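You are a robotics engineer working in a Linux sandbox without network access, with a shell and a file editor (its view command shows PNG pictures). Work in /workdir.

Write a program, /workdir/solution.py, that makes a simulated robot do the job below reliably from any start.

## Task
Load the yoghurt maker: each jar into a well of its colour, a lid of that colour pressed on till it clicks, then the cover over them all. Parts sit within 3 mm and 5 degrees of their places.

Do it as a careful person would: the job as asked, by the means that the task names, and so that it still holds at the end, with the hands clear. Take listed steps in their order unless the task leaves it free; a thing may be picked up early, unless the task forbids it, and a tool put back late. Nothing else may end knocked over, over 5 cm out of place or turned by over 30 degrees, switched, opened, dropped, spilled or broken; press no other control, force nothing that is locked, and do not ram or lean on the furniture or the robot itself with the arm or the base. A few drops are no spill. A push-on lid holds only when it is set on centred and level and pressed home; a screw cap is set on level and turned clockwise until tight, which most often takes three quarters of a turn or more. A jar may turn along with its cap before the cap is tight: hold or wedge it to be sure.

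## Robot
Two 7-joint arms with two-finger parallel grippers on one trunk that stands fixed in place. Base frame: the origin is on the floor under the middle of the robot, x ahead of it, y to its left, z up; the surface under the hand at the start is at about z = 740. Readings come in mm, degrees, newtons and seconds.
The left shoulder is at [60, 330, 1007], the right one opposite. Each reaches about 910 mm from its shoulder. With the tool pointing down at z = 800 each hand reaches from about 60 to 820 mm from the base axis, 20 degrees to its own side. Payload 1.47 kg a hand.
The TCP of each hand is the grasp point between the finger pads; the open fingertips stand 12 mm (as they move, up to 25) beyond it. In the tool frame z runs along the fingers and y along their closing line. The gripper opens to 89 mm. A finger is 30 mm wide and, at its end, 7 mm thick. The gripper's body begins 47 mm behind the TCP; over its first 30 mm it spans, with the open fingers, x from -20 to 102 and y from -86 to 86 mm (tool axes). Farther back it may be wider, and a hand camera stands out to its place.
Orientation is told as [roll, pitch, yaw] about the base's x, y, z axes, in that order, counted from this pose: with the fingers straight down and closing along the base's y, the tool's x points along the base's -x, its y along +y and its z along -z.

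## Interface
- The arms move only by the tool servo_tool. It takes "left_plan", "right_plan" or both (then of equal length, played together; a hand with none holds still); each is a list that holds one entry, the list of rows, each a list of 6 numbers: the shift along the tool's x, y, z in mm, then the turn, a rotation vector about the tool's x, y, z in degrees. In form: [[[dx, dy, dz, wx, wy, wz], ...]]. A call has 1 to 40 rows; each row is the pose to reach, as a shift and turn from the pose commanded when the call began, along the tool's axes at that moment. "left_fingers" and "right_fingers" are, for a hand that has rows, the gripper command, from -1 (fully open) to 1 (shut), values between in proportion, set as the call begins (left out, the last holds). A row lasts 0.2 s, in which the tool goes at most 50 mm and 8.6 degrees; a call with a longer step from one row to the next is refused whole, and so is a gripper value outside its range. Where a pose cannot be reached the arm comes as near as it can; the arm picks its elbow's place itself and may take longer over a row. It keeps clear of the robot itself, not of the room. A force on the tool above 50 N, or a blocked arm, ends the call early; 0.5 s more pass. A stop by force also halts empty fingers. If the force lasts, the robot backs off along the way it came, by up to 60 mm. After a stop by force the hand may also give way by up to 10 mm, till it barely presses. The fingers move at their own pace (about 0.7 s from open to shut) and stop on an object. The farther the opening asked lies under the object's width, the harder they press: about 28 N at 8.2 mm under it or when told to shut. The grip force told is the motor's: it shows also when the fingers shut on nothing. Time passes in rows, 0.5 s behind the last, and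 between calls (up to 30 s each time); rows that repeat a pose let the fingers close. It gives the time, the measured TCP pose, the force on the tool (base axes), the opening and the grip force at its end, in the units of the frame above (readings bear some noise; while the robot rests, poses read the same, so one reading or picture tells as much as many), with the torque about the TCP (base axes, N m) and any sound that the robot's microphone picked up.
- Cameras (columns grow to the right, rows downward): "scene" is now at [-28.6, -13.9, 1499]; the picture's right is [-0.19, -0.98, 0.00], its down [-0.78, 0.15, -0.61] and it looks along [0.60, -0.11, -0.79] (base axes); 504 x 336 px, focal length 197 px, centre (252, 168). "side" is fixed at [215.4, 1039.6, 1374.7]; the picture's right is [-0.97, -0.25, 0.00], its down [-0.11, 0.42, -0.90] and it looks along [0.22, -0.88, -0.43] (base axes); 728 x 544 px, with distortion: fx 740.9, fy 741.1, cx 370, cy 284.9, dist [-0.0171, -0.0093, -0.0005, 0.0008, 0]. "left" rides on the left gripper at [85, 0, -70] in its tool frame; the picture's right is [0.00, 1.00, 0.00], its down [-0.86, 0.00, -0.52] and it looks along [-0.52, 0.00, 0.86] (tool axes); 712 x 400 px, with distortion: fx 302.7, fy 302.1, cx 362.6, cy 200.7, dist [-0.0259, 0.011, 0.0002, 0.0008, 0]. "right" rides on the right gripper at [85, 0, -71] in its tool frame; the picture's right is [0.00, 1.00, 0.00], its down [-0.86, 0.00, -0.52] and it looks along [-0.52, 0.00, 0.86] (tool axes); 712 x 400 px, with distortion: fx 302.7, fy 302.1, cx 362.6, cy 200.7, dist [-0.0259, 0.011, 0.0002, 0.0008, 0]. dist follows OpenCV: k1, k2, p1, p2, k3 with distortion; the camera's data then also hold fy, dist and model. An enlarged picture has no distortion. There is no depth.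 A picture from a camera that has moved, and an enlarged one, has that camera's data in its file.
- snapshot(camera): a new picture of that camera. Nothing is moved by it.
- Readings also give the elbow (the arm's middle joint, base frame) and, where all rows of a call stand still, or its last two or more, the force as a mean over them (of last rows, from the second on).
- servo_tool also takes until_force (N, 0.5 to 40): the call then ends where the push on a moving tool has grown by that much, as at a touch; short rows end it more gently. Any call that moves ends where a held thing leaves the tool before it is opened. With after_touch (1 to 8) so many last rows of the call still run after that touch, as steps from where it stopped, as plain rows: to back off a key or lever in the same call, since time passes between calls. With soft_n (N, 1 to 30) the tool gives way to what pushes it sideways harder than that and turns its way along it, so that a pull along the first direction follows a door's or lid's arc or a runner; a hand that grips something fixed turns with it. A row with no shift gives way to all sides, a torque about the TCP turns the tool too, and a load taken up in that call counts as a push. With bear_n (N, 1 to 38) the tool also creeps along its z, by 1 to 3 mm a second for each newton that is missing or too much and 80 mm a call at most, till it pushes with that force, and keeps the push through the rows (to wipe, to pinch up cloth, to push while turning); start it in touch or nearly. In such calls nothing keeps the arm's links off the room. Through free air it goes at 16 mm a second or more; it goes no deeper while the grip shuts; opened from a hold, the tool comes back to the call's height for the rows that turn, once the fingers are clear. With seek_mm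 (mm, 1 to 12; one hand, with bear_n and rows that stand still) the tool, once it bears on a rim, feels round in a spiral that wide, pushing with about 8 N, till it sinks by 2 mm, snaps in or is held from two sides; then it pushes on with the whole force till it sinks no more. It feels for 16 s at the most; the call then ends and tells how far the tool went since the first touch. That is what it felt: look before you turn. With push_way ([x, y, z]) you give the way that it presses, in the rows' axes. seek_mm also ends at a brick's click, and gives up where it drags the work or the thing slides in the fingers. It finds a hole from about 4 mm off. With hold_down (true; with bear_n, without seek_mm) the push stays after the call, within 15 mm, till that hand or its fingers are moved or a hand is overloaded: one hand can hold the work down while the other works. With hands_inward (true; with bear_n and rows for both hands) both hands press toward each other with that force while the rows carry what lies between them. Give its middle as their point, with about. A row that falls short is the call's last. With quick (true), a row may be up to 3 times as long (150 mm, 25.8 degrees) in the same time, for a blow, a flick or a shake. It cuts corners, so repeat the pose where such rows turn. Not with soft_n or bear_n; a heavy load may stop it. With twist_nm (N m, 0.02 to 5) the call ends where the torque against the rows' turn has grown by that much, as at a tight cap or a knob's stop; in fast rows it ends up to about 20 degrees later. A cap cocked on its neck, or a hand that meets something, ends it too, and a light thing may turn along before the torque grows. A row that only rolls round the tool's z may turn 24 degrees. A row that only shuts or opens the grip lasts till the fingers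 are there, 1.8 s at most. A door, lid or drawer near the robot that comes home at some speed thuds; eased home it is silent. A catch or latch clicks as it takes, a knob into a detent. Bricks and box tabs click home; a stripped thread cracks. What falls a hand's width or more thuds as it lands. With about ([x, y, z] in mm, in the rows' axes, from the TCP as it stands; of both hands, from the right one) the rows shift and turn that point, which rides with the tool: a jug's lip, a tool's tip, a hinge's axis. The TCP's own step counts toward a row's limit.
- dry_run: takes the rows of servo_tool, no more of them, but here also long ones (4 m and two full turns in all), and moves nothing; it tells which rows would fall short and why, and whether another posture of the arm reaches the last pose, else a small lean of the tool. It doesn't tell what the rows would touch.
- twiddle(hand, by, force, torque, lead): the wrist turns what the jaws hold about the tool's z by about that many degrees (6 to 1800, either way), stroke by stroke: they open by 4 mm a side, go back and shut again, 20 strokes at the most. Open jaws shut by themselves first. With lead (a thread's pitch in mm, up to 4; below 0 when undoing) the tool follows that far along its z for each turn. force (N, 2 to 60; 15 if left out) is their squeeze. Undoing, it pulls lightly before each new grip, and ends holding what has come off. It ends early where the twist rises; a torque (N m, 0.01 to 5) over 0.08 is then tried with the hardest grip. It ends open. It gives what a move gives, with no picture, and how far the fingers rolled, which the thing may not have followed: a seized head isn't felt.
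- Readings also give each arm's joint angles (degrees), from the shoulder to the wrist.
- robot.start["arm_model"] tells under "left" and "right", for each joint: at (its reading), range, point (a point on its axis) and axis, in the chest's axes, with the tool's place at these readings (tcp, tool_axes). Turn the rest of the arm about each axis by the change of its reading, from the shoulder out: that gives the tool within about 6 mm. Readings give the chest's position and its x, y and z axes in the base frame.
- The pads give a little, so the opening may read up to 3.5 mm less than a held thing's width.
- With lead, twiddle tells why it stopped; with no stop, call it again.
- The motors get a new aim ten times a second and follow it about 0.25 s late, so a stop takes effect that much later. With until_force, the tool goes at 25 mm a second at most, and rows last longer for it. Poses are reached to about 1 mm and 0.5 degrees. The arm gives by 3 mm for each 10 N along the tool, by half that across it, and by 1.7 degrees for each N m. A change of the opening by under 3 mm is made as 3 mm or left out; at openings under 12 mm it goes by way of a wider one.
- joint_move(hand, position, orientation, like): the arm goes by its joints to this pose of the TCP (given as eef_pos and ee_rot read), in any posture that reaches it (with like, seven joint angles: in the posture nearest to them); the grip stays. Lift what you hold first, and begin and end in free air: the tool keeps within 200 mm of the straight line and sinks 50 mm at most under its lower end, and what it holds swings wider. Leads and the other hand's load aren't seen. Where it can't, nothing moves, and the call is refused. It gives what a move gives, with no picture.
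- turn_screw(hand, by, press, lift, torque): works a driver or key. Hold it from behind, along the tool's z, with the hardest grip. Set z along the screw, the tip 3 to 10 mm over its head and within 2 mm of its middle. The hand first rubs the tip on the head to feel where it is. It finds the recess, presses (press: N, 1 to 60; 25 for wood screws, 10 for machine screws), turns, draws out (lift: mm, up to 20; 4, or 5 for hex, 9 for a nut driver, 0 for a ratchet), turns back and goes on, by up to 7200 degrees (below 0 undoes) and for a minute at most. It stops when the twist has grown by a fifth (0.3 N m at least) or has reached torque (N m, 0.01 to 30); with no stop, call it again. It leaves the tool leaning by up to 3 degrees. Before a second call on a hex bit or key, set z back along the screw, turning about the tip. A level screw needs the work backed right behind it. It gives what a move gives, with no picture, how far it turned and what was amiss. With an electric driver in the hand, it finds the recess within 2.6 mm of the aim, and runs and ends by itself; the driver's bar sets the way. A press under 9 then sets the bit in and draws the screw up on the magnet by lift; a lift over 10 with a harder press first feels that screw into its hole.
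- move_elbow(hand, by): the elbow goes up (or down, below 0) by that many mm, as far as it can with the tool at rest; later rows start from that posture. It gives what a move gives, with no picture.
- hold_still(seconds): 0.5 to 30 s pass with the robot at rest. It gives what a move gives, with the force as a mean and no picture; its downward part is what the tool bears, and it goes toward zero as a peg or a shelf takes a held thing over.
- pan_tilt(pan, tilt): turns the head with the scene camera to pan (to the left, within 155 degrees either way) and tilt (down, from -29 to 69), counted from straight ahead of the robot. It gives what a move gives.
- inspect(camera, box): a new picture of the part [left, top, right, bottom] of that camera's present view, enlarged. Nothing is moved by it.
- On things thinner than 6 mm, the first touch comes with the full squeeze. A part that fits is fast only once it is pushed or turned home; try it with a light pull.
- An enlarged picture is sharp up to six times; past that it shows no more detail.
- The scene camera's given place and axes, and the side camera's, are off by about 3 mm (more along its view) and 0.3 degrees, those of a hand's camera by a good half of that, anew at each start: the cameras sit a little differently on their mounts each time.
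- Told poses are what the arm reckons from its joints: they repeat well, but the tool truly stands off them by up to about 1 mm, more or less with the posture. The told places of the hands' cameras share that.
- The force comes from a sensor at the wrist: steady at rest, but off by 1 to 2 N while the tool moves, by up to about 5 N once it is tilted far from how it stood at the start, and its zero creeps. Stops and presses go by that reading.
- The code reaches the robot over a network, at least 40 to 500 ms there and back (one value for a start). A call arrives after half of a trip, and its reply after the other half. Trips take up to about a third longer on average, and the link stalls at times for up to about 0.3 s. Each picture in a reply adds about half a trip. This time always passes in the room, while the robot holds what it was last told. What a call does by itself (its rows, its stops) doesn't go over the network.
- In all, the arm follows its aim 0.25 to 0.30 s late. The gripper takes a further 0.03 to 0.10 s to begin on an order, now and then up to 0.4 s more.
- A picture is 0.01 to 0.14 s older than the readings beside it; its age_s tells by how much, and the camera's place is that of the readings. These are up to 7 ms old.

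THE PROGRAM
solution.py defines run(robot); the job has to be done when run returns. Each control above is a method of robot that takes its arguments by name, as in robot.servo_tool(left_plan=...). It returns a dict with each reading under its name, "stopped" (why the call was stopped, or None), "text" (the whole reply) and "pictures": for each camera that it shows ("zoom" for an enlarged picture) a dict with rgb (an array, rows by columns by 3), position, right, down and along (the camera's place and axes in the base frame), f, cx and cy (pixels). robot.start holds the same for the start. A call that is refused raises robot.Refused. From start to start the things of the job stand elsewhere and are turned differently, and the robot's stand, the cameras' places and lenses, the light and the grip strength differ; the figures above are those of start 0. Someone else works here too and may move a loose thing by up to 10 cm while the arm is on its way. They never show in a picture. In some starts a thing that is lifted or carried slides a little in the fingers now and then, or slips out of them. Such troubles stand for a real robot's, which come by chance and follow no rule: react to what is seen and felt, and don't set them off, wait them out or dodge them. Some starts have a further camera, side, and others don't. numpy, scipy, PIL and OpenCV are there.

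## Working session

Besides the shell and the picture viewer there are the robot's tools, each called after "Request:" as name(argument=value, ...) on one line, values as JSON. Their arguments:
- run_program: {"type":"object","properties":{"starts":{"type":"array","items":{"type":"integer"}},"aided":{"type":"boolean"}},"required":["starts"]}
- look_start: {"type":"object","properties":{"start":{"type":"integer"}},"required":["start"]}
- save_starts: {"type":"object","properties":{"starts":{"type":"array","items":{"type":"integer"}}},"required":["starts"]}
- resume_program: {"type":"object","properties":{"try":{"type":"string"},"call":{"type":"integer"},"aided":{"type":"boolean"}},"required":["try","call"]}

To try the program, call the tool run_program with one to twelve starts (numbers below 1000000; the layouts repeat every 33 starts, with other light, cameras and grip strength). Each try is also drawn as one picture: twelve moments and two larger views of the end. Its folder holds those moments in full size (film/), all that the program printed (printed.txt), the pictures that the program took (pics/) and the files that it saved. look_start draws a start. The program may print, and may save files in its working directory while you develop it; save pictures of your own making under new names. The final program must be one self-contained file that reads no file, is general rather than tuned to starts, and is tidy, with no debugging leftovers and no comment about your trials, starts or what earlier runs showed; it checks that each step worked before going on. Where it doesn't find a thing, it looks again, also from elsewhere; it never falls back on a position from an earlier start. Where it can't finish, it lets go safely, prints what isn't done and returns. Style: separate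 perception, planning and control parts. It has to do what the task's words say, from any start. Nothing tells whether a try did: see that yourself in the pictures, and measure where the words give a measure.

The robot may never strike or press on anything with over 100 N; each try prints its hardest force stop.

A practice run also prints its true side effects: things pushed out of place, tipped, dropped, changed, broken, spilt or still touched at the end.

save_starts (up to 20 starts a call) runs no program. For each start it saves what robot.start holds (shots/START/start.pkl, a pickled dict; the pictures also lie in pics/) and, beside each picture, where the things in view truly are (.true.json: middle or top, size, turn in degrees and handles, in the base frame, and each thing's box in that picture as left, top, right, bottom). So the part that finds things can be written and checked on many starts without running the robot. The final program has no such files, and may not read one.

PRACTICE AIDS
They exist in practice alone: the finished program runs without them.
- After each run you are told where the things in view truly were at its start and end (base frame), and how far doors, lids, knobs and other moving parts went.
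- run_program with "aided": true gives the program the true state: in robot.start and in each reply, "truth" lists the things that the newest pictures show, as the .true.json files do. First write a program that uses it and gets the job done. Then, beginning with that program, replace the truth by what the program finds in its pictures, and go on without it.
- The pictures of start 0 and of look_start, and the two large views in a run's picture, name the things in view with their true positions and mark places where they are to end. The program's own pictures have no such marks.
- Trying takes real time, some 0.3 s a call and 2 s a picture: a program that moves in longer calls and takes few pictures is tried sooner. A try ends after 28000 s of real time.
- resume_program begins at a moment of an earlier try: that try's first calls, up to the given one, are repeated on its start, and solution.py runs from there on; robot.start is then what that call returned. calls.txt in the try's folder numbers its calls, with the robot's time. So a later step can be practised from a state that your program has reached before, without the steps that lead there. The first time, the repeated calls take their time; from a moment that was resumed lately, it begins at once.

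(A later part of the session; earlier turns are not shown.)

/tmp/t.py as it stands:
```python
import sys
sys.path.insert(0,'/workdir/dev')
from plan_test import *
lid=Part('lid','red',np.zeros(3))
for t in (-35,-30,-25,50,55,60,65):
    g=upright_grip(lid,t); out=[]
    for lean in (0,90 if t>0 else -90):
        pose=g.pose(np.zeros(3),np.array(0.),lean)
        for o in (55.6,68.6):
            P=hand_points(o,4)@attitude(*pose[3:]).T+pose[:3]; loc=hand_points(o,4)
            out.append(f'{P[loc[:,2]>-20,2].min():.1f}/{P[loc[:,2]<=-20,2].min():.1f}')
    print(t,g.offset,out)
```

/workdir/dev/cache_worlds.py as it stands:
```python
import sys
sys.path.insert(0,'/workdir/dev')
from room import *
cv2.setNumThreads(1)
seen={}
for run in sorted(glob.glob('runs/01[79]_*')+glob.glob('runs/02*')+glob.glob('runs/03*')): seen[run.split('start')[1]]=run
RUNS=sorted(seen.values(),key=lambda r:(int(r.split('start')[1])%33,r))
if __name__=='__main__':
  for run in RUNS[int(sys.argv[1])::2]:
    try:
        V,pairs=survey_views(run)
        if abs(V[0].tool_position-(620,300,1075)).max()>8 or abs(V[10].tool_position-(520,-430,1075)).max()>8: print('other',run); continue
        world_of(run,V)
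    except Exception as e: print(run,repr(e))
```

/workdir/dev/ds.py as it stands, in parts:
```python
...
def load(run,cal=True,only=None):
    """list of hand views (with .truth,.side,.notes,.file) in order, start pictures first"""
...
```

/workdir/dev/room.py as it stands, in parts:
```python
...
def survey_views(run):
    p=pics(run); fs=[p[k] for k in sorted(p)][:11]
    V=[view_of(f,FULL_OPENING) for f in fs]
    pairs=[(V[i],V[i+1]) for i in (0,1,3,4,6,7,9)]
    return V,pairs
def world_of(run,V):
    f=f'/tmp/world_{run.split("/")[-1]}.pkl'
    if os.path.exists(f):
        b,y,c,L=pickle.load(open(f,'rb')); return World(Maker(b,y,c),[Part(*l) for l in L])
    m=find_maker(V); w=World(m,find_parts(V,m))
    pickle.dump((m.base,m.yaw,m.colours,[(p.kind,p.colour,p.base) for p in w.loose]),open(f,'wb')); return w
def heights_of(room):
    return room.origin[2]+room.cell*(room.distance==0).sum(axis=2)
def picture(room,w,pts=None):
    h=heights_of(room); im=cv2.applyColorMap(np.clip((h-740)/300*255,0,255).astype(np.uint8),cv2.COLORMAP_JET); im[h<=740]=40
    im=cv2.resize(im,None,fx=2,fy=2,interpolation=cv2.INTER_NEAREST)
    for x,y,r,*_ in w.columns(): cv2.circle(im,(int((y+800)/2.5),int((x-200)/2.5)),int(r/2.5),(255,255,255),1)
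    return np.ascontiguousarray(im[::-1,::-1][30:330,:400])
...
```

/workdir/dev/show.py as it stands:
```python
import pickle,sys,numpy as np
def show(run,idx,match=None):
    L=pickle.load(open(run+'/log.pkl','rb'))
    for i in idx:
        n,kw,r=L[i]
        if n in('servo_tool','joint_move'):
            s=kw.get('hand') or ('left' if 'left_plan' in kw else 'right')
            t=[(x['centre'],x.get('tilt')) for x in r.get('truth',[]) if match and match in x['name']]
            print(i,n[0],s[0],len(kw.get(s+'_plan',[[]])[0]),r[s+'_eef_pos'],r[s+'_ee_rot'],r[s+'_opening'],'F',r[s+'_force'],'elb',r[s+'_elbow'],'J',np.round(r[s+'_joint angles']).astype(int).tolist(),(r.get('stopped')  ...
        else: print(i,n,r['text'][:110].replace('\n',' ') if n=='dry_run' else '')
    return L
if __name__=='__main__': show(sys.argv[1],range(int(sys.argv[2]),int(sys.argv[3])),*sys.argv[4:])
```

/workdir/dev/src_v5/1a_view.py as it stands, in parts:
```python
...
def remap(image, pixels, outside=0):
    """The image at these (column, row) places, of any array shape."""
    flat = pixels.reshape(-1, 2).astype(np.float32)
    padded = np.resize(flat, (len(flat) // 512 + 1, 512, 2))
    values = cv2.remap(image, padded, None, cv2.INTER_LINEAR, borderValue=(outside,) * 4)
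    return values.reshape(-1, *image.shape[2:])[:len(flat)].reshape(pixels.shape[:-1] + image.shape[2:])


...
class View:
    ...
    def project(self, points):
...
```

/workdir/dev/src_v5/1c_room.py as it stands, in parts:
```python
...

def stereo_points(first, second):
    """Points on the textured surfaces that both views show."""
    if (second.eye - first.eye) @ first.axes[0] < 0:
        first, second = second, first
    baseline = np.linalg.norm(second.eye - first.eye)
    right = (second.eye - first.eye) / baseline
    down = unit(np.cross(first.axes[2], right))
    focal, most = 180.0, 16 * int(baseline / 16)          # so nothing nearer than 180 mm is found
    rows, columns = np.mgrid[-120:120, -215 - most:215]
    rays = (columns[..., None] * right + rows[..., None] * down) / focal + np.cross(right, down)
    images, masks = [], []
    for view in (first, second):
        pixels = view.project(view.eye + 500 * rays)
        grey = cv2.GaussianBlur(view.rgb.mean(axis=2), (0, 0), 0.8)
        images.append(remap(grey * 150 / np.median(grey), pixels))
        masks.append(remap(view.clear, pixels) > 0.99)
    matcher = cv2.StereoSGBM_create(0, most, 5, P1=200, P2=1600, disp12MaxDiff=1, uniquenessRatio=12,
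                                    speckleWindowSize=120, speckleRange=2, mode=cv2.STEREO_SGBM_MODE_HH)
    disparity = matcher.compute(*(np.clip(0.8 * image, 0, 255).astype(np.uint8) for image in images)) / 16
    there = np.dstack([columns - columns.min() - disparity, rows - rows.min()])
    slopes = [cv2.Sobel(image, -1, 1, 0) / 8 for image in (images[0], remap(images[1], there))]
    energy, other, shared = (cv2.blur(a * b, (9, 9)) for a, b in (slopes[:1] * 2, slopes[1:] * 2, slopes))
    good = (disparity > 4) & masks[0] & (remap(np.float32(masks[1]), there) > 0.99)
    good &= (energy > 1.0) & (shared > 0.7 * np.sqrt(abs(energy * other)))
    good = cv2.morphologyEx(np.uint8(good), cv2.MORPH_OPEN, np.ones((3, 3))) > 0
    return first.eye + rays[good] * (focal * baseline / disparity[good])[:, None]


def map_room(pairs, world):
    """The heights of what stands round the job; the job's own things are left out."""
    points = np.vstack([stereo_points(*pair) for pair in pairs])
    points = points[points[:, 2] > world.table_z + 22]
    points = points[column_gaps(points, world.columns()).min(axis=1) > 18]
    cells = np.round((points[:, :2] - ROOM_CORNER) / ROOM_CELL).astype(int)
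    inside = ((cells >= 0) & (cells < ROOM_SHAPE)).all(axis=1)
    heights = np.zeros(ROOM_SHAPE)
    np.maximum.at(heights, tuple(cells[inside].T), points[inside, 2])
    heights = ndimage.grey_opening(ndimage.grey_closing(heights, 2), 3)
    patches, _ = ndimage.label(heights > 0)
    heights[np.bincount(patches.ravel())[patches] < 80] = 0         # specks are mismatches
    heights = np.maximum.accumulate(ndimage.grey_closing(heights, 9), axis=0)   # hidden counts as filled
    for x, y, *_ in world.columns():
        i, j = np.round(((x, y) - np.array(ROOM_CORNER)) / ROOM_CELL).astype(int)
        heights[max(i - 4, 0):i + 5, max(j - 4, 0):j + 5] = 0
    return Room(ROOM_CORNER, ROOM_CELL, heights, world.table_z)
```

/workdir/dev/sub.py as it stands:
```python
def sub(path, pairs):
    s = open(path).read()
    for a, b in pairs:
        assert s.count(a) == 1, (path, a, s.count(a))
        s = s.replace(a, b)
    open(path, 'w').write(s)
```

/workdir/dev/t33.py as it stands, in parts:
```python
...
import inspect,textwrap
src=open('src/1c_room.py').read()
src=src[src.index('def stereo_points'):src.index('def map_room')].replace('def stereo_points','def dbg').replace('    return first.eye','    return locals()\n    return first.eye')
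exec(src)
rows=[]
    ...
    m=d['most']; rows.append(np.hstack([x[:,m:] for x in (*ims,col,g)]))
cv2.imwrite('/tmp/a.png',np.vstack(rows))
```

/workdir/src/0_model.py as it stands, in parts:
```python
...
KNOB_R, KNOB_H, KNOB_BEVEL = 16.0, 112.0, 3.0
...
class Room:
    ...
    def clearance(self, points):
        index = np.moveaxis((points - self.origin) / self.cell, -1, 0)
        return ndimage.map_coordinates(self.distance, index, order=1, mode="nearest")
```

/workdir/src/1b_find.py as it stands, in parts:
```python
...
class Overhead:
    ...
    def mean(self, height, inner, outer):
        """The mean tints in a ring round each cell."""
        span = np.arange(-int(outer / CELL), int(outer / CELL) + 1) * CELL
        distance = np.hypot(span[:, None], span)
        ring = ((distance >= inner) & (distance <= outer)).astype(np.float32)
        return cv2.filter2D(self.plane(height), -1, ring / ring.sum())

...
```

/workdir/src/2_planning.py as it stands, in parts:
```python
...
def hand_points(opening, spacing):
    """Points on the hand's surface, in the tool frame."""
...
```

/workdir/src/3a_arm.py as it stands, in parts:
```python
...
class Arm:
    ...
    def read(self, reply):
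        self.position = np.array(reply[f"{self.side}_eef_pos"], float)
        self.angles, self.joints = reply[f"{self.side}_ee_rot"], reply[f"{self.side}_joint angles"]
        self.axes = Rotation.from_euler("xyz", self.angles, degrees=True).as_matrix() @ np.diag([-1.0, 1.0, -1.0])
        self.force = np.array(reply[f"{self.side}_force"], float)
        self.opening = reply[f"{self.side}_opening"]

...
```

```bash
cd /workdir && ls /tmp/world_* | wc -l && cat > dev/room_eval.py <<'E'
import sys
sys.path.insert(0,'/workdir/dev')
from cache_worlds import *
RUNS=[r for r in RUNS if os.path.exists(f'/tmp/world_{r[5:]}.pkl')]
def corner(h,w):
    """front x and right y of the tall patch at the left, and its height"""
    X,Y=np.mgrid[200:1200:5,-800:650:5]; ymax=max(p.base[1] for p in w.loose)
    left=(Y>ymax+45)&(Y<ymax+110)&(h>890)
    if not left.any(): return (np.nan,)*3
    x0=np.median([X[:,j][left[:,j]].min() for j in np.flatnonzero(left.any(axis=0))])
    band=(X>=x0+15)&(X<=x0+50)&(h>890)&(Y>ymax-60)
    return x0,Y[band].min() if band.any() else np.nan,np.median(h[left])
if __name__=='__main__':
    tag,part=sys.argv[1],int(sys.argv[2]); out={}
    if os.path.exists(f'dev/room_{tag}.py'): exec(open(f'dev/room_{tag}.py').read())
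    for run in RUNS[part::2]:
        V,pairs=survey_views(run); w=world_of(run,V); room=map_room(pairs,w); h=heights_of(room)
        out[run]=(h.astype(np.float32),corner(h,w),picture(room,w))
    pickle.dump(out,open(f'/tmp/room_{tag}_{part}.pkl','wb'))
E
cat > dev/room_report.py <<'E'
import pickle,sys,numpy as np,cv2
def get(tag): 
    d={}
    for p in (0,1): d.update(pickle.load(open(f'/tmp/room_{tag}_{p}.pkl','rb')))
    return d
if __name__=='__main__':
    D=[get(t) for t in sys.argv[1:]]
    runs=sorted(D[0],key=lambda r:(int(r.split('start')[1])%33,r))
    last=None
    for r in runs:
        n=int(r.split('start')[1]); 
        if n%33!=last: print(f'\nL{n%33}:',end=''); last=n%33
        print(f'  {n}:'+'|'.join('%.0f,%.0f'%d[r][1][:2] for d in D),end='')
    print()
    for k in range(0,len(runs),40):
        ims=[cv2.putText(cv2.resize(D[-1][r][2],(240,180),interpolation=cv2.INTER_AREA),r.split('start')[1],(3,175),0,0.5,(255,255,255)) for r in runs[k:k+40]]
        while len(ims)%8: ims.append(0*ims[0])
        cv2.imwrite(f'/tmp/rooms{k//40}.png',np.vstack([np.hstack(ims[i:i+8]) for i in range(0,len(ims),8)]))
E
export OMP_NUM_THREADS=1; time (python3 dev/room_eval.py old 0 & python3 dev/room_eval.py old 1; wait); python3 dev/room_report.py old
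```

```text
79

L0:  66:600,300  132:605,300  0:610,300
L1:  67:655,345  133:650,350
L2:  68:650,245  134:650,245
L3:  69:600,195  135:600,195
L4:  4:600,355  70:605,345  136:605,345
L5:  38:750,250  71:750,250  137:750,250  5:750,250
L6:  72:700,345  138:705,350  900147:705,345
L7:  40:700,245  139:705,250  73:700,250
L8:  41:650,245  74:650,245  140:650,250
L9:  42:760,295  75:700,300  141:780,295
L10:  76:650,245  142:650,245  43:655,250
L11:  44:650,200  77:650,200  143:650,200
L12:  45:705,300  78:705,300  144:700,300
L13:  79:750,345  46:870,420
L14:  80:650,345  47:650,350
L15:  48:700,250  81:705,245
L16:  82:850,260
L17:  83:655,200
L18:  51:650,350  84:650,350
L19:  52:600,355  85:600,350
L20:  53:750,300  86:750,295
L21:  54:750,300  87:750,305  70146:750,300
L22:  88:605,245  55:605,245
L23:  56:705,250  89:700,245
L24:  57:700,300  90:700,300
L25:  58:700,395  91:705,395
L26:  59:855,110  92:855,105
L27:  93:650,395  60:650,400
L28:  61:600,250  94:600,250
L29:  62:650,300  95:650,300
L30:  96:755,345  5145:748,350  63:752,345
L31:  64:655,200  97:650,200
L32:  98:700,245
real	0m48.465s
user	1m20.317s
sys	0m13.966s
```

```bash
cd /workdir && cat > dev/room_var.py <<'E'
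CH,EN,CO,WIN,GAIN=os.environ['V'].split(','); EN,CO,WIN,GAIN=float(EN),float(CO),int(WIN),float(GAIN)
_s=open('src/1c_room.py').read()
_s=_s.replace('view.rgb.mean(axis=2)',{'mean':'np.minimum(view.rgb*GAIN,255).mean(axis=2)','min':'np.minimum(view.rgb*GAIN,255).min(axis=2)'}[CH])
_s=_s.replace('energy > 1.0','energy > EN').replace('shared > 0.7','shared > CO').replace('(9, 9)','(WIN, WIN)')
exec(_s)
E
export OMP_NUM_THREADS=1
for v in a:min,0.2,0.7,9,1 b:min,0.05,0.75,11,1 c:min,0.2,0.7,9,1.12 d:mean,1,0.7,9,1.12 e:min,0.05,0.75,11,1.12; do t=${v%%:*}; cp dev/room_var.py dev/room_$t.py; (V=${v#*:} python3 dev/room_eval.py $t 0 & V=${v#*:} python3 dev/room_eval.py $t 1; wait); rm dev/room_$t.py; done
cat > dev/room_cmp.py <<'E'
from room_report import *
old=get('old'); ref={}
for r in old:
    n=int(r.split('start')[1])
    if n not in(46,141): ref.setdefault(n%33,[]).append(old[r][1][:2])
ref={k:np.round(np.median(v,axis=0)/50)*50 for k,v in ref.items()}
X,Y=np.mgrid[200:1200:5,-800:650:5]
for t in sys.argv[1:]:
    D=get(t); bad=[]; errs=[]; extra=[]
    for r,(h,c,_) in D.items():
        n=int(r.split('start')[1])
        b,y,cols,L=pickle.load(open(f'/tmp/world_{r[5:]}.pkl','rb'))
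        xmax=max(l[2][0] for l in L if l[0]!='cover')
        f=int(((h>750)&(X<xmax)&(Y<ref[n%33][1]-25)).sum())
        if f: extra.append((n,f))
        if n%33 in(16,26): continue
        e=np.array(c[:2])-ref[n%33]; errs.append(e)
        if not (abs(e)<=12).all(): bad.append((n,e.round().tolist()))
    print(t,'median',np.nanmedian(errs,axis=0),'bad',bad,'\n    false cells',extra)
E
cd dev && python3 room_cmp.py old a b d c e
```

```text
old median [0. 0.] bad [(75, [-50.0, 0.0]), (46, [120.0, 70.0]), (141, [30.0, -5.0])] 
    false cells [(70146, 843)]
a median [0. 0.] bad [(75, [110.0, -50.0]), (46, [105.0, 40.0]), (42, [-45.0, 0.0]), (141, [-50.0, -5.0])] 
    false cells [(70146, 829)]
b median [0. 0.] bad [(75, [-50.0, 0.0]), (46, [102.0, 40.0]), (42, [-40.0, 0.0]), (141, [-45.0, -5.0]), (89, [12.0, 5.0])] 
    false cells [(70146, 786)]
d median [0. 0.] bad [(75, [110.0, -50.0]), (46, [nan, nan]), (63, [nan, nan]), (141, [30.0, -5.0]), (5145, [nan, nan])] 
    false cells [(70146, 789), (95, 215)]
c median [0. 0.] bad [(75, [110.0, -50.0]), (46, [nan, nan]), (63, [nan, nan]), (42, [-45.0, 0.0]), (141, [-50.0, -5.0]), (5145, [nan, nan])] 
    false cells [(70146, 829)]
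e median [0. 0.] bad [(75, [-50.0, 0.0]), (46, [nan, nan]), (96, [30.0, -5.0]), (63, [nan, nan]), (42, [-40.0, 0.0]), (141, [-45.0, -5.0]), (89, [12.0, 5.0]), (5145, [nan, nan])] 
    false cells [(70146, 786)]
```

```bash
cd /workdir && cat > dev/t34.py <<'E'
import sys
sys.path.insert(0,'/workdir/dev')
from room_eval import *
if 'V' in os.environ:
    exec(open('dev/room_var.py').read()); src=_s
else: src=open('src/1c_room.py').read()
src=src[src.index('def stereo_points'):src.index('def map_room')].replace('def stereo_points','def dbg').replace('    return first.eye','    return locals()\n    return first.eye')
exec(src)
rows=[]
for a in sys.argv[1:]:
    n,k=a.split(':'); run=[r for r in RUNS if r.endswith('start'+n)][0]
    V,pairs=survey_views(run); d=dbg(*pairs[int(k)]); w=world_of(run,V)
    z=(d['first'].eye+d['rays']*(180*d['baseline']/np.maximum(d['disparity'],1))[...,None])[...,2]
    col=cv2.applyColorMap(np.clip((z-700)/300*255,0,255).astype(np.uint8),cv2.COLORMAP_JET); col[d['disparity']<=4]=0
    g=col.copy(); g[~d['good']]=0
    m=d['most']; im=remap(d['first'].rgb,d['first'].project(d['first'].eye+500*d['rays']))[...,::-1].astype(np.uint8)
    rows.append(np.hstack([x[:,m:] for x in (im,col,g)]+[cv2.resize(picture(map_room(pairs,w),w),(320,240))]))
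cv2.imwrite('/tmp/a.png',np.vstack(rows))
E
V=min,0.05,0.75,11,1 python3 dev/t34.py 46:0 75:0 70146:0 63:0
```

```text
(no output)
```

View /tmp/a.png

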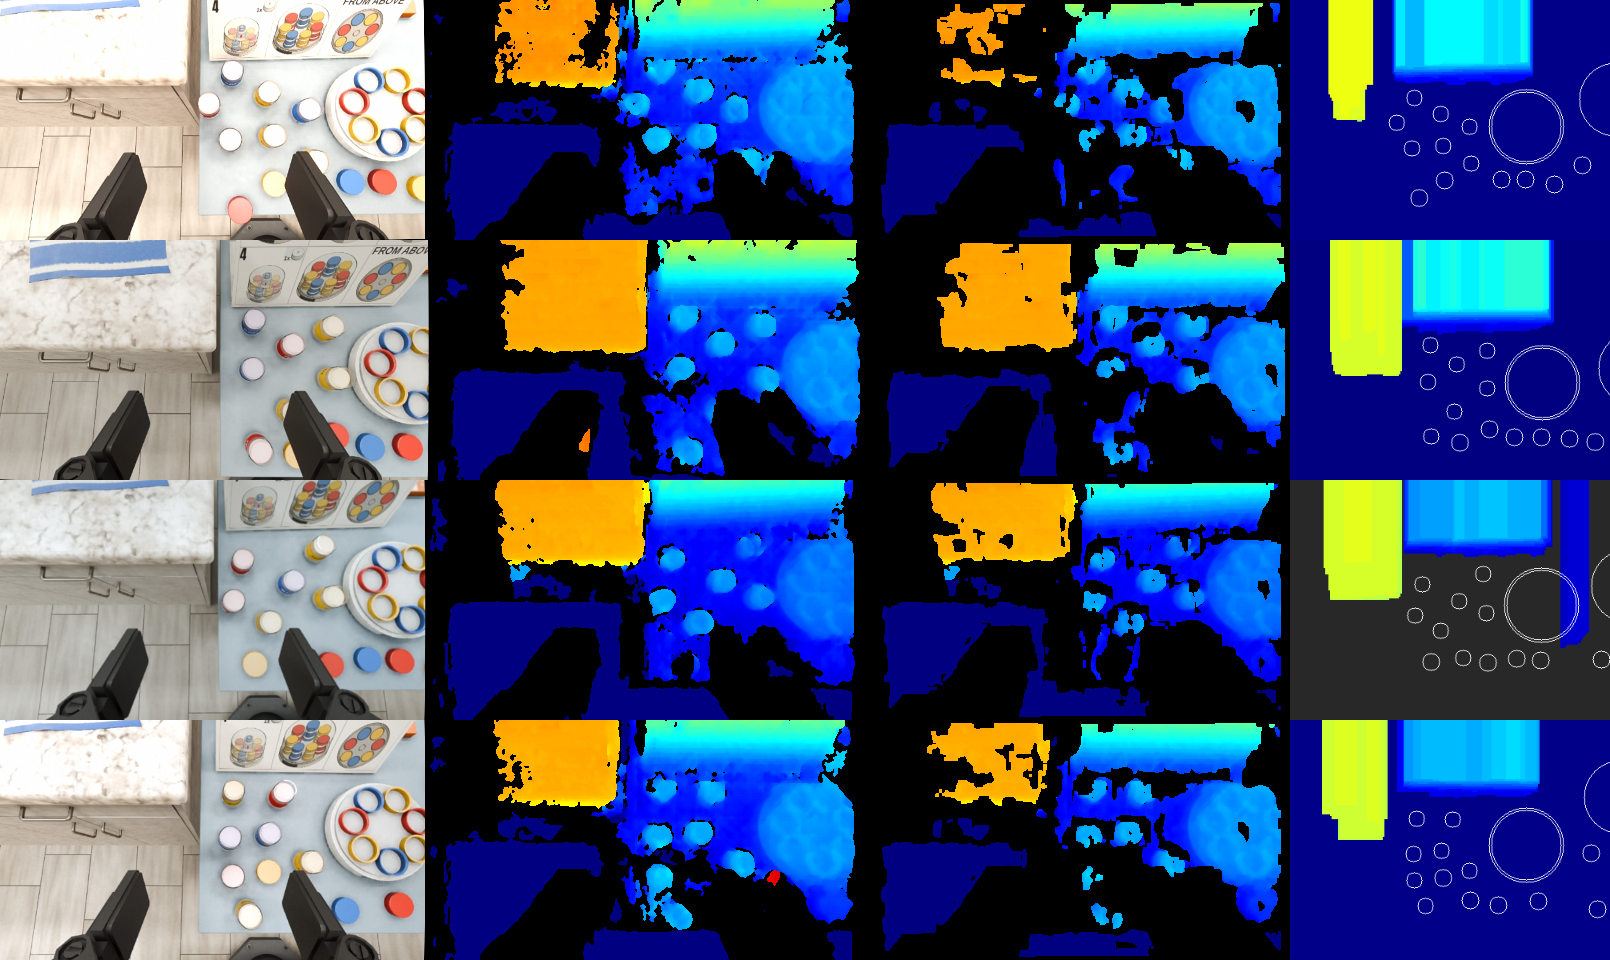

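```bash
cd /workdir && python3 - <<'E'
import sys; sys.path.insert(0,'dev')
from sub import sub
sub('src/1c_room.py',[('''def stereo_points(first, second):
    """Points on the textured surfaces that both views show."""''','''def stereo_points(first, second, high):
    """Points on the textured surfaces that both views show. Above `high`, a surface counts as a
    whole if a part of it has texture: glare washes out the rest."""'''),
("view.rgb.mean(axis=2)","view.rgb.min(axis=2)"),
('''    good = (disparity > 4) & masks[0] & (remap(np.float32(masks[1]), there) > 0.99)
    good &= (energy > 1.0) & (shared > 0.7 * np.sqrt(abs(energy * other)))
    good = cv2.morphologyEx(np.uint8(good), cv2.MORPH_OPEN, np.ones((3, 3))) > 0
    return first.eye + rays[good] * (focal * baseline / disparity[good])[:, None]
''','''    matched = (disparity > 4) & masks[0] & (remap(np.float32(masks[1]), there) > 0.99)
    textured = (energy > 0.3) & (shared > 0.7 * np.sqrt(abs(energy * other)))
    sure = ndimage.binary_opening(matched & textured, np.ones((3, 3)))
    points = first.eye + rays * (focal * baseline / np.maximum(disparity, 1))[..., None]
    surfaces, count = ndimage.label(matched & (points[..., 2] > high))
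    borne_out = np.bincount(surfaces[sure], minlength=count + 1) > 60
    return points[sure | (borne_out[surfaces] & (surfaces > 0))]
'''),
("stereo_points(*pair)","stereo_points(*pair, world.table_z + KNOB_H + 30)")])
E
cat > dev/room_var.py <<'E'
CH,EN,CO,WIN,GAIN=os.environ['V'].split(','); EN,CO,WIN,GAIN=float(EN),float(CO),int(WIN),float(GAIN)
_s=open('src/1c_room.py').read()
_s=_s.replace('view.rgb.min(axis=2)',{'mean':'np.minimum(view.rgb*GAIN,255).mean(axis=2)','min':'np.minimum(view.rgb*GAIN,255).min(axis=2)'}[CH])
_s=_s.replace('energy > 0.3','energy > EN').replace('shared > 0.7','shared > CO').replace('(9, 9)','(WIN, WIN)')
exec(_s)
E
sed -i 's/^X,Y=np.mgrid/ref[9]=np.array([700.,300.])\nX,Y=np.mgrid/' dev/room_cmp.py
export OMP_NUM_THREADS=1
for v in a:min,0.3,0.7,9,1 b:mean,0.3,0.7,9,1 c:min,0.3,0.7,9,1.12 d:mean,0.3,0.7,9,1.12 e:mean,1,0.7,9,1 f:mean,1,0.7,9,1.12; do t=${v%%:*}; cp dev/room_var.py dev/room_$t.py; (V=${v#*:} python3 dev/room_eval.py $t 0 & V=${v#*:} python3 dev/room_eval.py $t 1; wait); rm dev/room_$t.py; done; cd dev;  python3 room_cmp.py old a b e c d f
```

```text
old median [0. 0.] bad [(46, [120.0, 70.0]), (42, [60.0, -5.0]), (141, [80.0, -5.0])] 
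    false cells [(70146, 843)]
a median [ 0. -5.] bad [(75, [70.0, -5.0]), (93, [15.0, -5.0]), (42, [25.0, -10.0]), (141, [20.0, -5.0]), (55, [0.0, -30.0]), (89, [22.0, -5.0])] 
    false cells [(136, 173), (71, 548), (70146, 829), (55, 14)]
b median [-2.5 -5. ] bad [(58, [15.0, -10.0]), (93, [15.0, -5.0]), (42, [30.0, -10.0]), (141, [20.0, -5.0]), (55, [0.0, -25.0])] 
    false cells [(137, 592), (136, 169), (71, 548), (5, 652), (53, 492), (70146, 900)]
e median [-2.5 -5. ] bad [(58, [15.0, -10.0]), (93, [15.0, -5.0]), (42, [30.0, -10.0]), (141, [20.0, -5.0]), (55, [0.0, -25.0])] 
    false cells [(137, 592), (136, 169), (71, 548), (5, 652), (53, 492), (70146, 843)]
c median [ 0. -5.] bad [(75, [85.0, -50.0]), (93, [15.0, -5.0]), (42, [25.0, -10.0]), (141, [20.0, -5.0]), (55, [0.0, -30.0]), (89, [22.0, -5.0])] 
    false cells [(136, 173), (71, 548), (70146, 829), (55, 14)]
d median [ 0. -5.] bad [(75, [140.0, -50.0]), (58, [15.0, -10.0]), (93, [15.0, -5.0]), (42, [30.0, -10.0]), (141, [20.0, -5.0]), (55, [0.0, -25.0])] 
    false cells [(137, 592), (136, 169), (71, 548), (5, 652), (53, 908), (70146, 845), (95, 248)]
f median [ 0. -5.] bad [(75, [140.0, -50.0]), (58, [15.0, -10.0]), (93, [15.0, -5.0]), (42, [30.0, -10.0]), (141, [20.0, -5.0]), (55, [0.0, -25.0])] 
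    false cells [(137, 592), (136, 169), (71, 548), (5, 652), (53, 908), (70146, 789), (95, 248)]
```

```bash
cd /workdir && cat > dev/t35.py <<'E'
import sys
sys.path.insert(0,'/workdir/dev')
from room_eval import *
run='runs/031_start73'; L=pickle.load(open(run+'/log.pkl','rb'))
n,kw,r=L[175]; print(r['text'][:420]); 
k=174
while L[k][0]=='dry_run' or 'left_eef_pos' not in L[k][2]: k-=1
p0,A0=np.array(L[k][2]['left_eef_pos']),rot(L[k][2]['left_ee_rot'])
rows=np.array(kw['left_plan'][0]); print(kw.get('left_fingers'))
for row in rows[8:]:
    A=A0@Rotation.from_rotvec(row[3:],degrees=True).as_matrix(); print((p0+A0@row[:3]).round(), round(np.degrees(np.arctan2(A[0,1],-A[1,1]))), round(np.degrees(np.arctan2(A[2,0],-A[2,2]))))
print([(t['name'],t['centre'],t['tilt']) for t in r['truth'] if t['tilt']>10 and 'jar' in t['name']])
p,A=np.array(r['left_eef_pos']),rot(r['left_ee_rot'])
loc=hand_points(77,4); P=loc@A.T+p
for x0,y0,z0 in ((700,250,915),):
    d=np.maximum.reduce([x0-P[:,0],y0-P[:,1],P[:,2]-z0]); i=np.argsort(d)[:5]; print(d[i].round(),loc[i].round(),P[i].round())
V,pairs=survey_views(run); w=world_of(run,V); room=map_room(pairs,w); print('map clearance',room.clearance(P).min())
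E
python3 dev/t35.py; python3 dev/show.py runs/031_start73 205 215
```

```text
time_s: 348.1
left_eef_pos: [713.1, 216.6, 863.0]
left_ee_rot: [-2.0, 26.7, -143.1]
left_force: [-1.5, -0.8, -0.2]
left_moment: [-0.01, 0.04, 0.08]
left_opening: 76.8
left_grip_force: 0.1
left_joint angles: [10.6, 34.4, 5.7, 92.1, -37.6, 44.3, 77.6]
left_elbow: [264.1, 286.1, 1219.1]
right_eef_pos: [360.1, -419.1, 1077.6]
right_ee_rot: [0.1, -0.4, 179.7]
right_force: [-0.4, 0.2, -0.3]
right_moment: [-0.03, -0.08, 0.0
-0.4639639639639641
[639. 261. 914.] 27 21
[670. 244. 895.] 30 23
[701. 226. 877.] 33 25
[732. 209. 859.] 36 28
[763. 191. 841.] 39 30
[763. 191. 841.] 39 30
[763. 191. 841.] 39 30
[]
[-7. -5. -5. -4. -4.] [[ 16. -38.  16.]
 [ 16. -38.  13.]
 [ 16. -42.  16.]
 [ 16. -38.   9.]
 [ 13. -38.  16.]] [[707. 261. 857.]
 [705. 260. 860.]
 [705. 263. 857.]
 [704. 258. 864.]
 [704. 259. 855.]]
map clearance 0.0
205 dry_run every row is in reach
206 s l 17 [757.6, 91.6, 841.3] [0.2, 25.1, 161.4] 64.7 F [0.4, -0.3, 0.5] elb [299.1, 275.1, 1176.0] J [11, 46, 10, 82, -14, 28, 8]  
207 snapshot 
208 s l 4 [757.8, 89.1, 836.7] [-0.4, 25.0, 160.6] 64.7 F [0.4, -0.1, 0.4] elb [300.8, 273.0, 1173.0] J [11, 46, 10, 82, -14, 28, 8]  
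209 s l 14 [757.1, 89.2, 790.5] [-0.4, 25.0, 160.6] 64.7 F [0.1, 0.0, 0.1] elb [311.8, 267.8, 1153.0] J [12, 51, 9, 82, -15, 24, 9]  
210 s l 4 [757.2, 89.1, 790.8] [-0.4, 25.0, 160.7] 52.0 F [0.5, 0.0, 0.0] elb [311.8, 267.8, 1153.0] J [12, 51, 9, 82, -15, 24, 9]  
211 snapshot 
212 dry_run every row is in reach
213 s l 8 [757.6, 88.7, 910.7] [0.2, 25.0, 160.8] 51.6 F [0.5, 0.2, -1.4] elb [283.0, 278.9, 1196.9] J [10, 40, 12, 79, -12, 37, 6]  
214 s l 12 [695.5, -130.1, 910.5] [-0.2, 24.8, 144.2] 51.6 F [0.6, 0.1, -1.7] elb [288.9, 196.1, 1141.9] J [27, 53, 17, 57, -18, 47, 8]  
```

```bash
cd /workdir && V=mean,1,0.7,9,1 python3 dev/t34.py 42:0 71:0 136:0 55:0 53:0
```

```text
Traceback (most recent call last):
  File "/workdir/dev/t34.py", line 12, in <module>
    V,pairs=survey_views(run); d=dbg(*pairs[int(k)]); w=world_of(run,V)
                                 ~~~^^^^^^^^^^^^^^^^
TypeError: dbg() missing 1 required positional argument: 'high'
```

View /tmp/a.png

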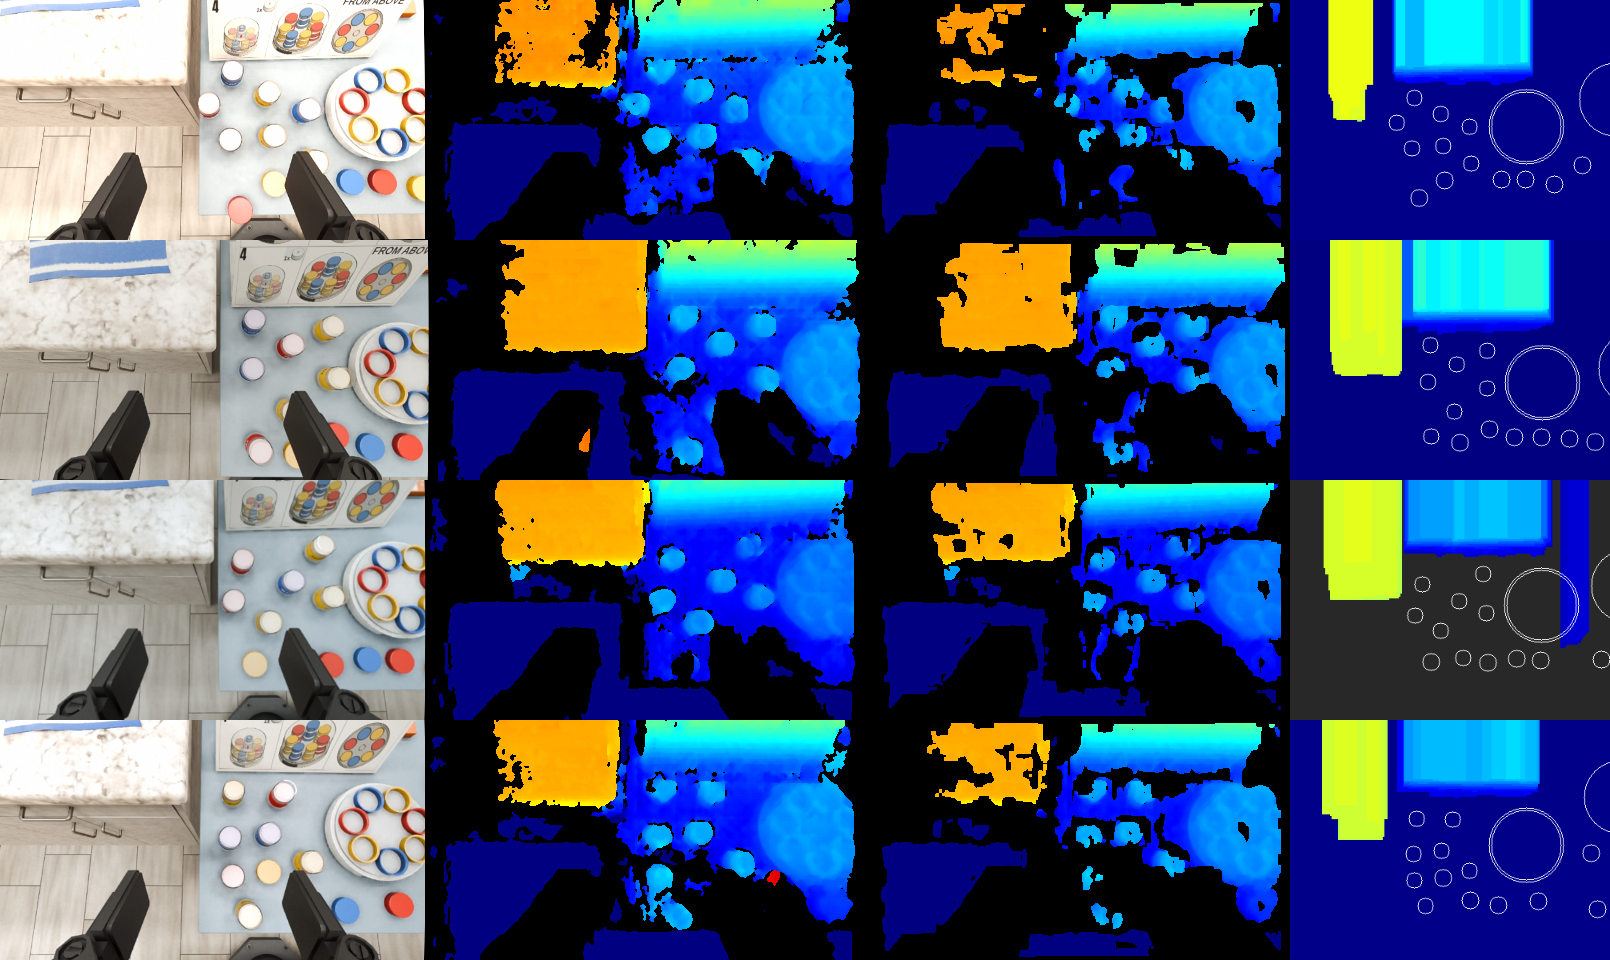

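```bash
cd /workdir && sed -i "s/.replace('    return first.eye','    return locals()\\\\n    return first.eye')/.replace('    return points\[','    good=sure|(borne_out[surfaces]\&(surfaces>0)); return locals()\\\\n    return points[')/; s/dbg(\*pairs\[int(k)\])/dbg(*pairs[int(k)],882)/" dev/t34.py && V=mean,1,0.7,9,1 python3 dev/t34.py 42:0 71:0 136:0 55:0 53:0
```

```text
(no output)
```

View /tmp/a.png

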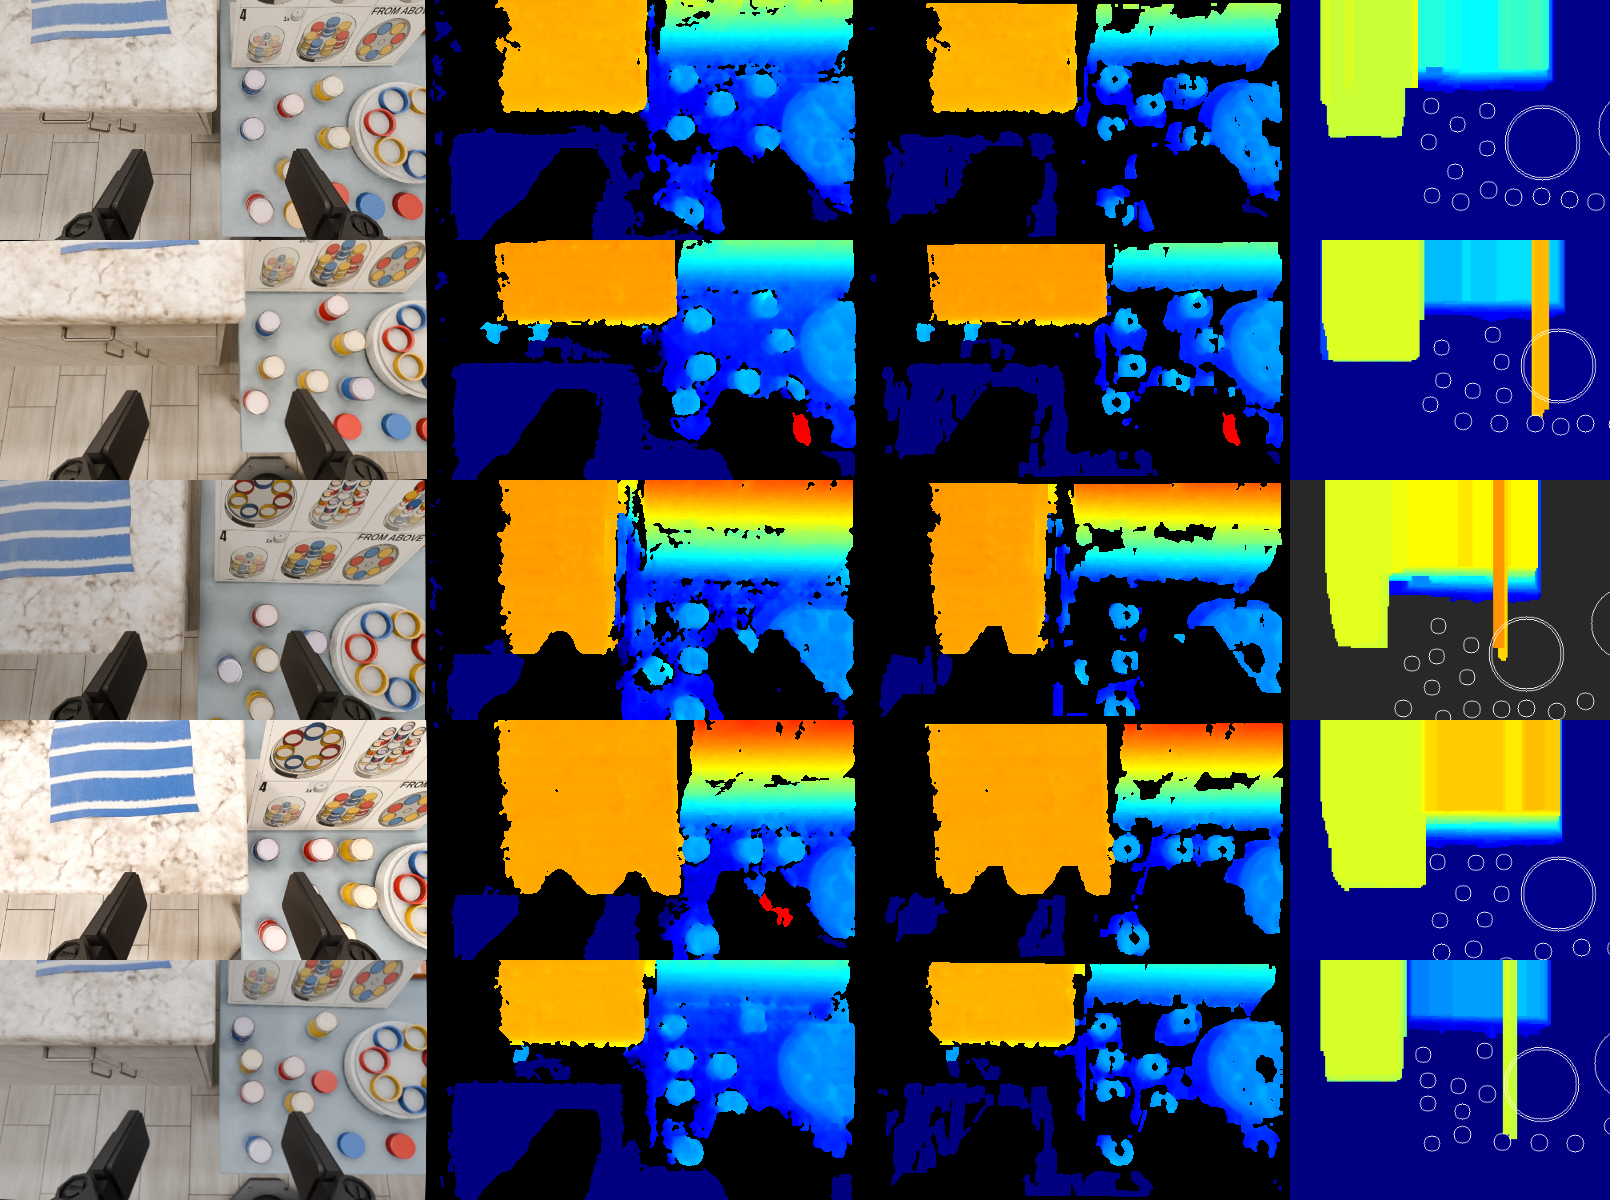

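```bash
cd /workdir && python3 - <<'E'
import sys; sys.path.insert(0,'dev')
from sub import sub
sub('src/1c_room.py',[('''Above `high`, a surface counts as a
    whole if a part of it has texture: glare washes out the rest."""''','''Above `high`, a large surface counts
    as a whole if a part of it has texture: glare may wash out the rest."""'''),
('''    surfaces, count = ndimage.label(matched & (points[..., 2] > high))
    borne_out = np.bincount(surfaces[sure], minlength=count + 1) > 60
    return points[sure | (borne_out[surfaces] & (surfaces > 0))]
''','''    tall = matched & (points[..., 2] > high)
    surfaces, count = ndimage.label(tall)
    size, sure_size = (np.bincount(surfaces[pixels], minlength=count + 1) for pixels in (tall, tall & sure))
    whole = ((size > 1500) & (sure_size > 60))[surfaces]
    return points[sure | (whole & ndimage.binary_erosion(ndimage.binary_closing(whole, iterations=4)))]
'''),
("[patches] < 80] = 0         #","[patches] < 150] = 0        #")])
s=open('dev/room_eval.py').read()
s=s.replace("left=(Y>ymax+45)&(Y<ymax+110)&(h>890)","left=(Y>ymax+75)&(Y<ymax+125)&(h>890)")
open('dev/room_eval.py','w').write(s)
E
export OMP_NUM_THREADS=1
for v in a:min,0.3,0.7,9,1 b:mean,0.3,0.7,9,1 c:min,0.3,0.7,9,1.12 d:mean,0.3,0.7,9,1.12 e:mean,1,0.7,9,1 f:mean,1,0.7,9,1.12; do t=${v%%:*}; cp dev/room_var.py dev/room_$t.py; (V=${v#*:} python3 dev/room_eval.py $t 0 & V=${v#*:} python3 dev/room_eval.py $t 1; wait); rm dev/room_$t.py; done; cd dev;  python3 room_cmp.py a b e c d f; python3 room_report.py b >/dev/null
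```

```text
a median [-2.5  0. ] bad [(55, [0.0, -20.0])] 
    false cells []
b median [-5. -5.] bad [(55, [0.0, -20.0])] 
    false cells []
e median [-5. -5.] bad [(55, [0.0, -20.0])] 
    false cells []
c median [-2.5 -5. ] bad [(55, [0.0, -20.0])] 
    false cells []
d median [-5. -5.] bad [(55, [0.0, -20.0])] 
    false cells []
f median [-5. -5.] bad [(55, [0.0, -20.0])] 
    false cells []
```

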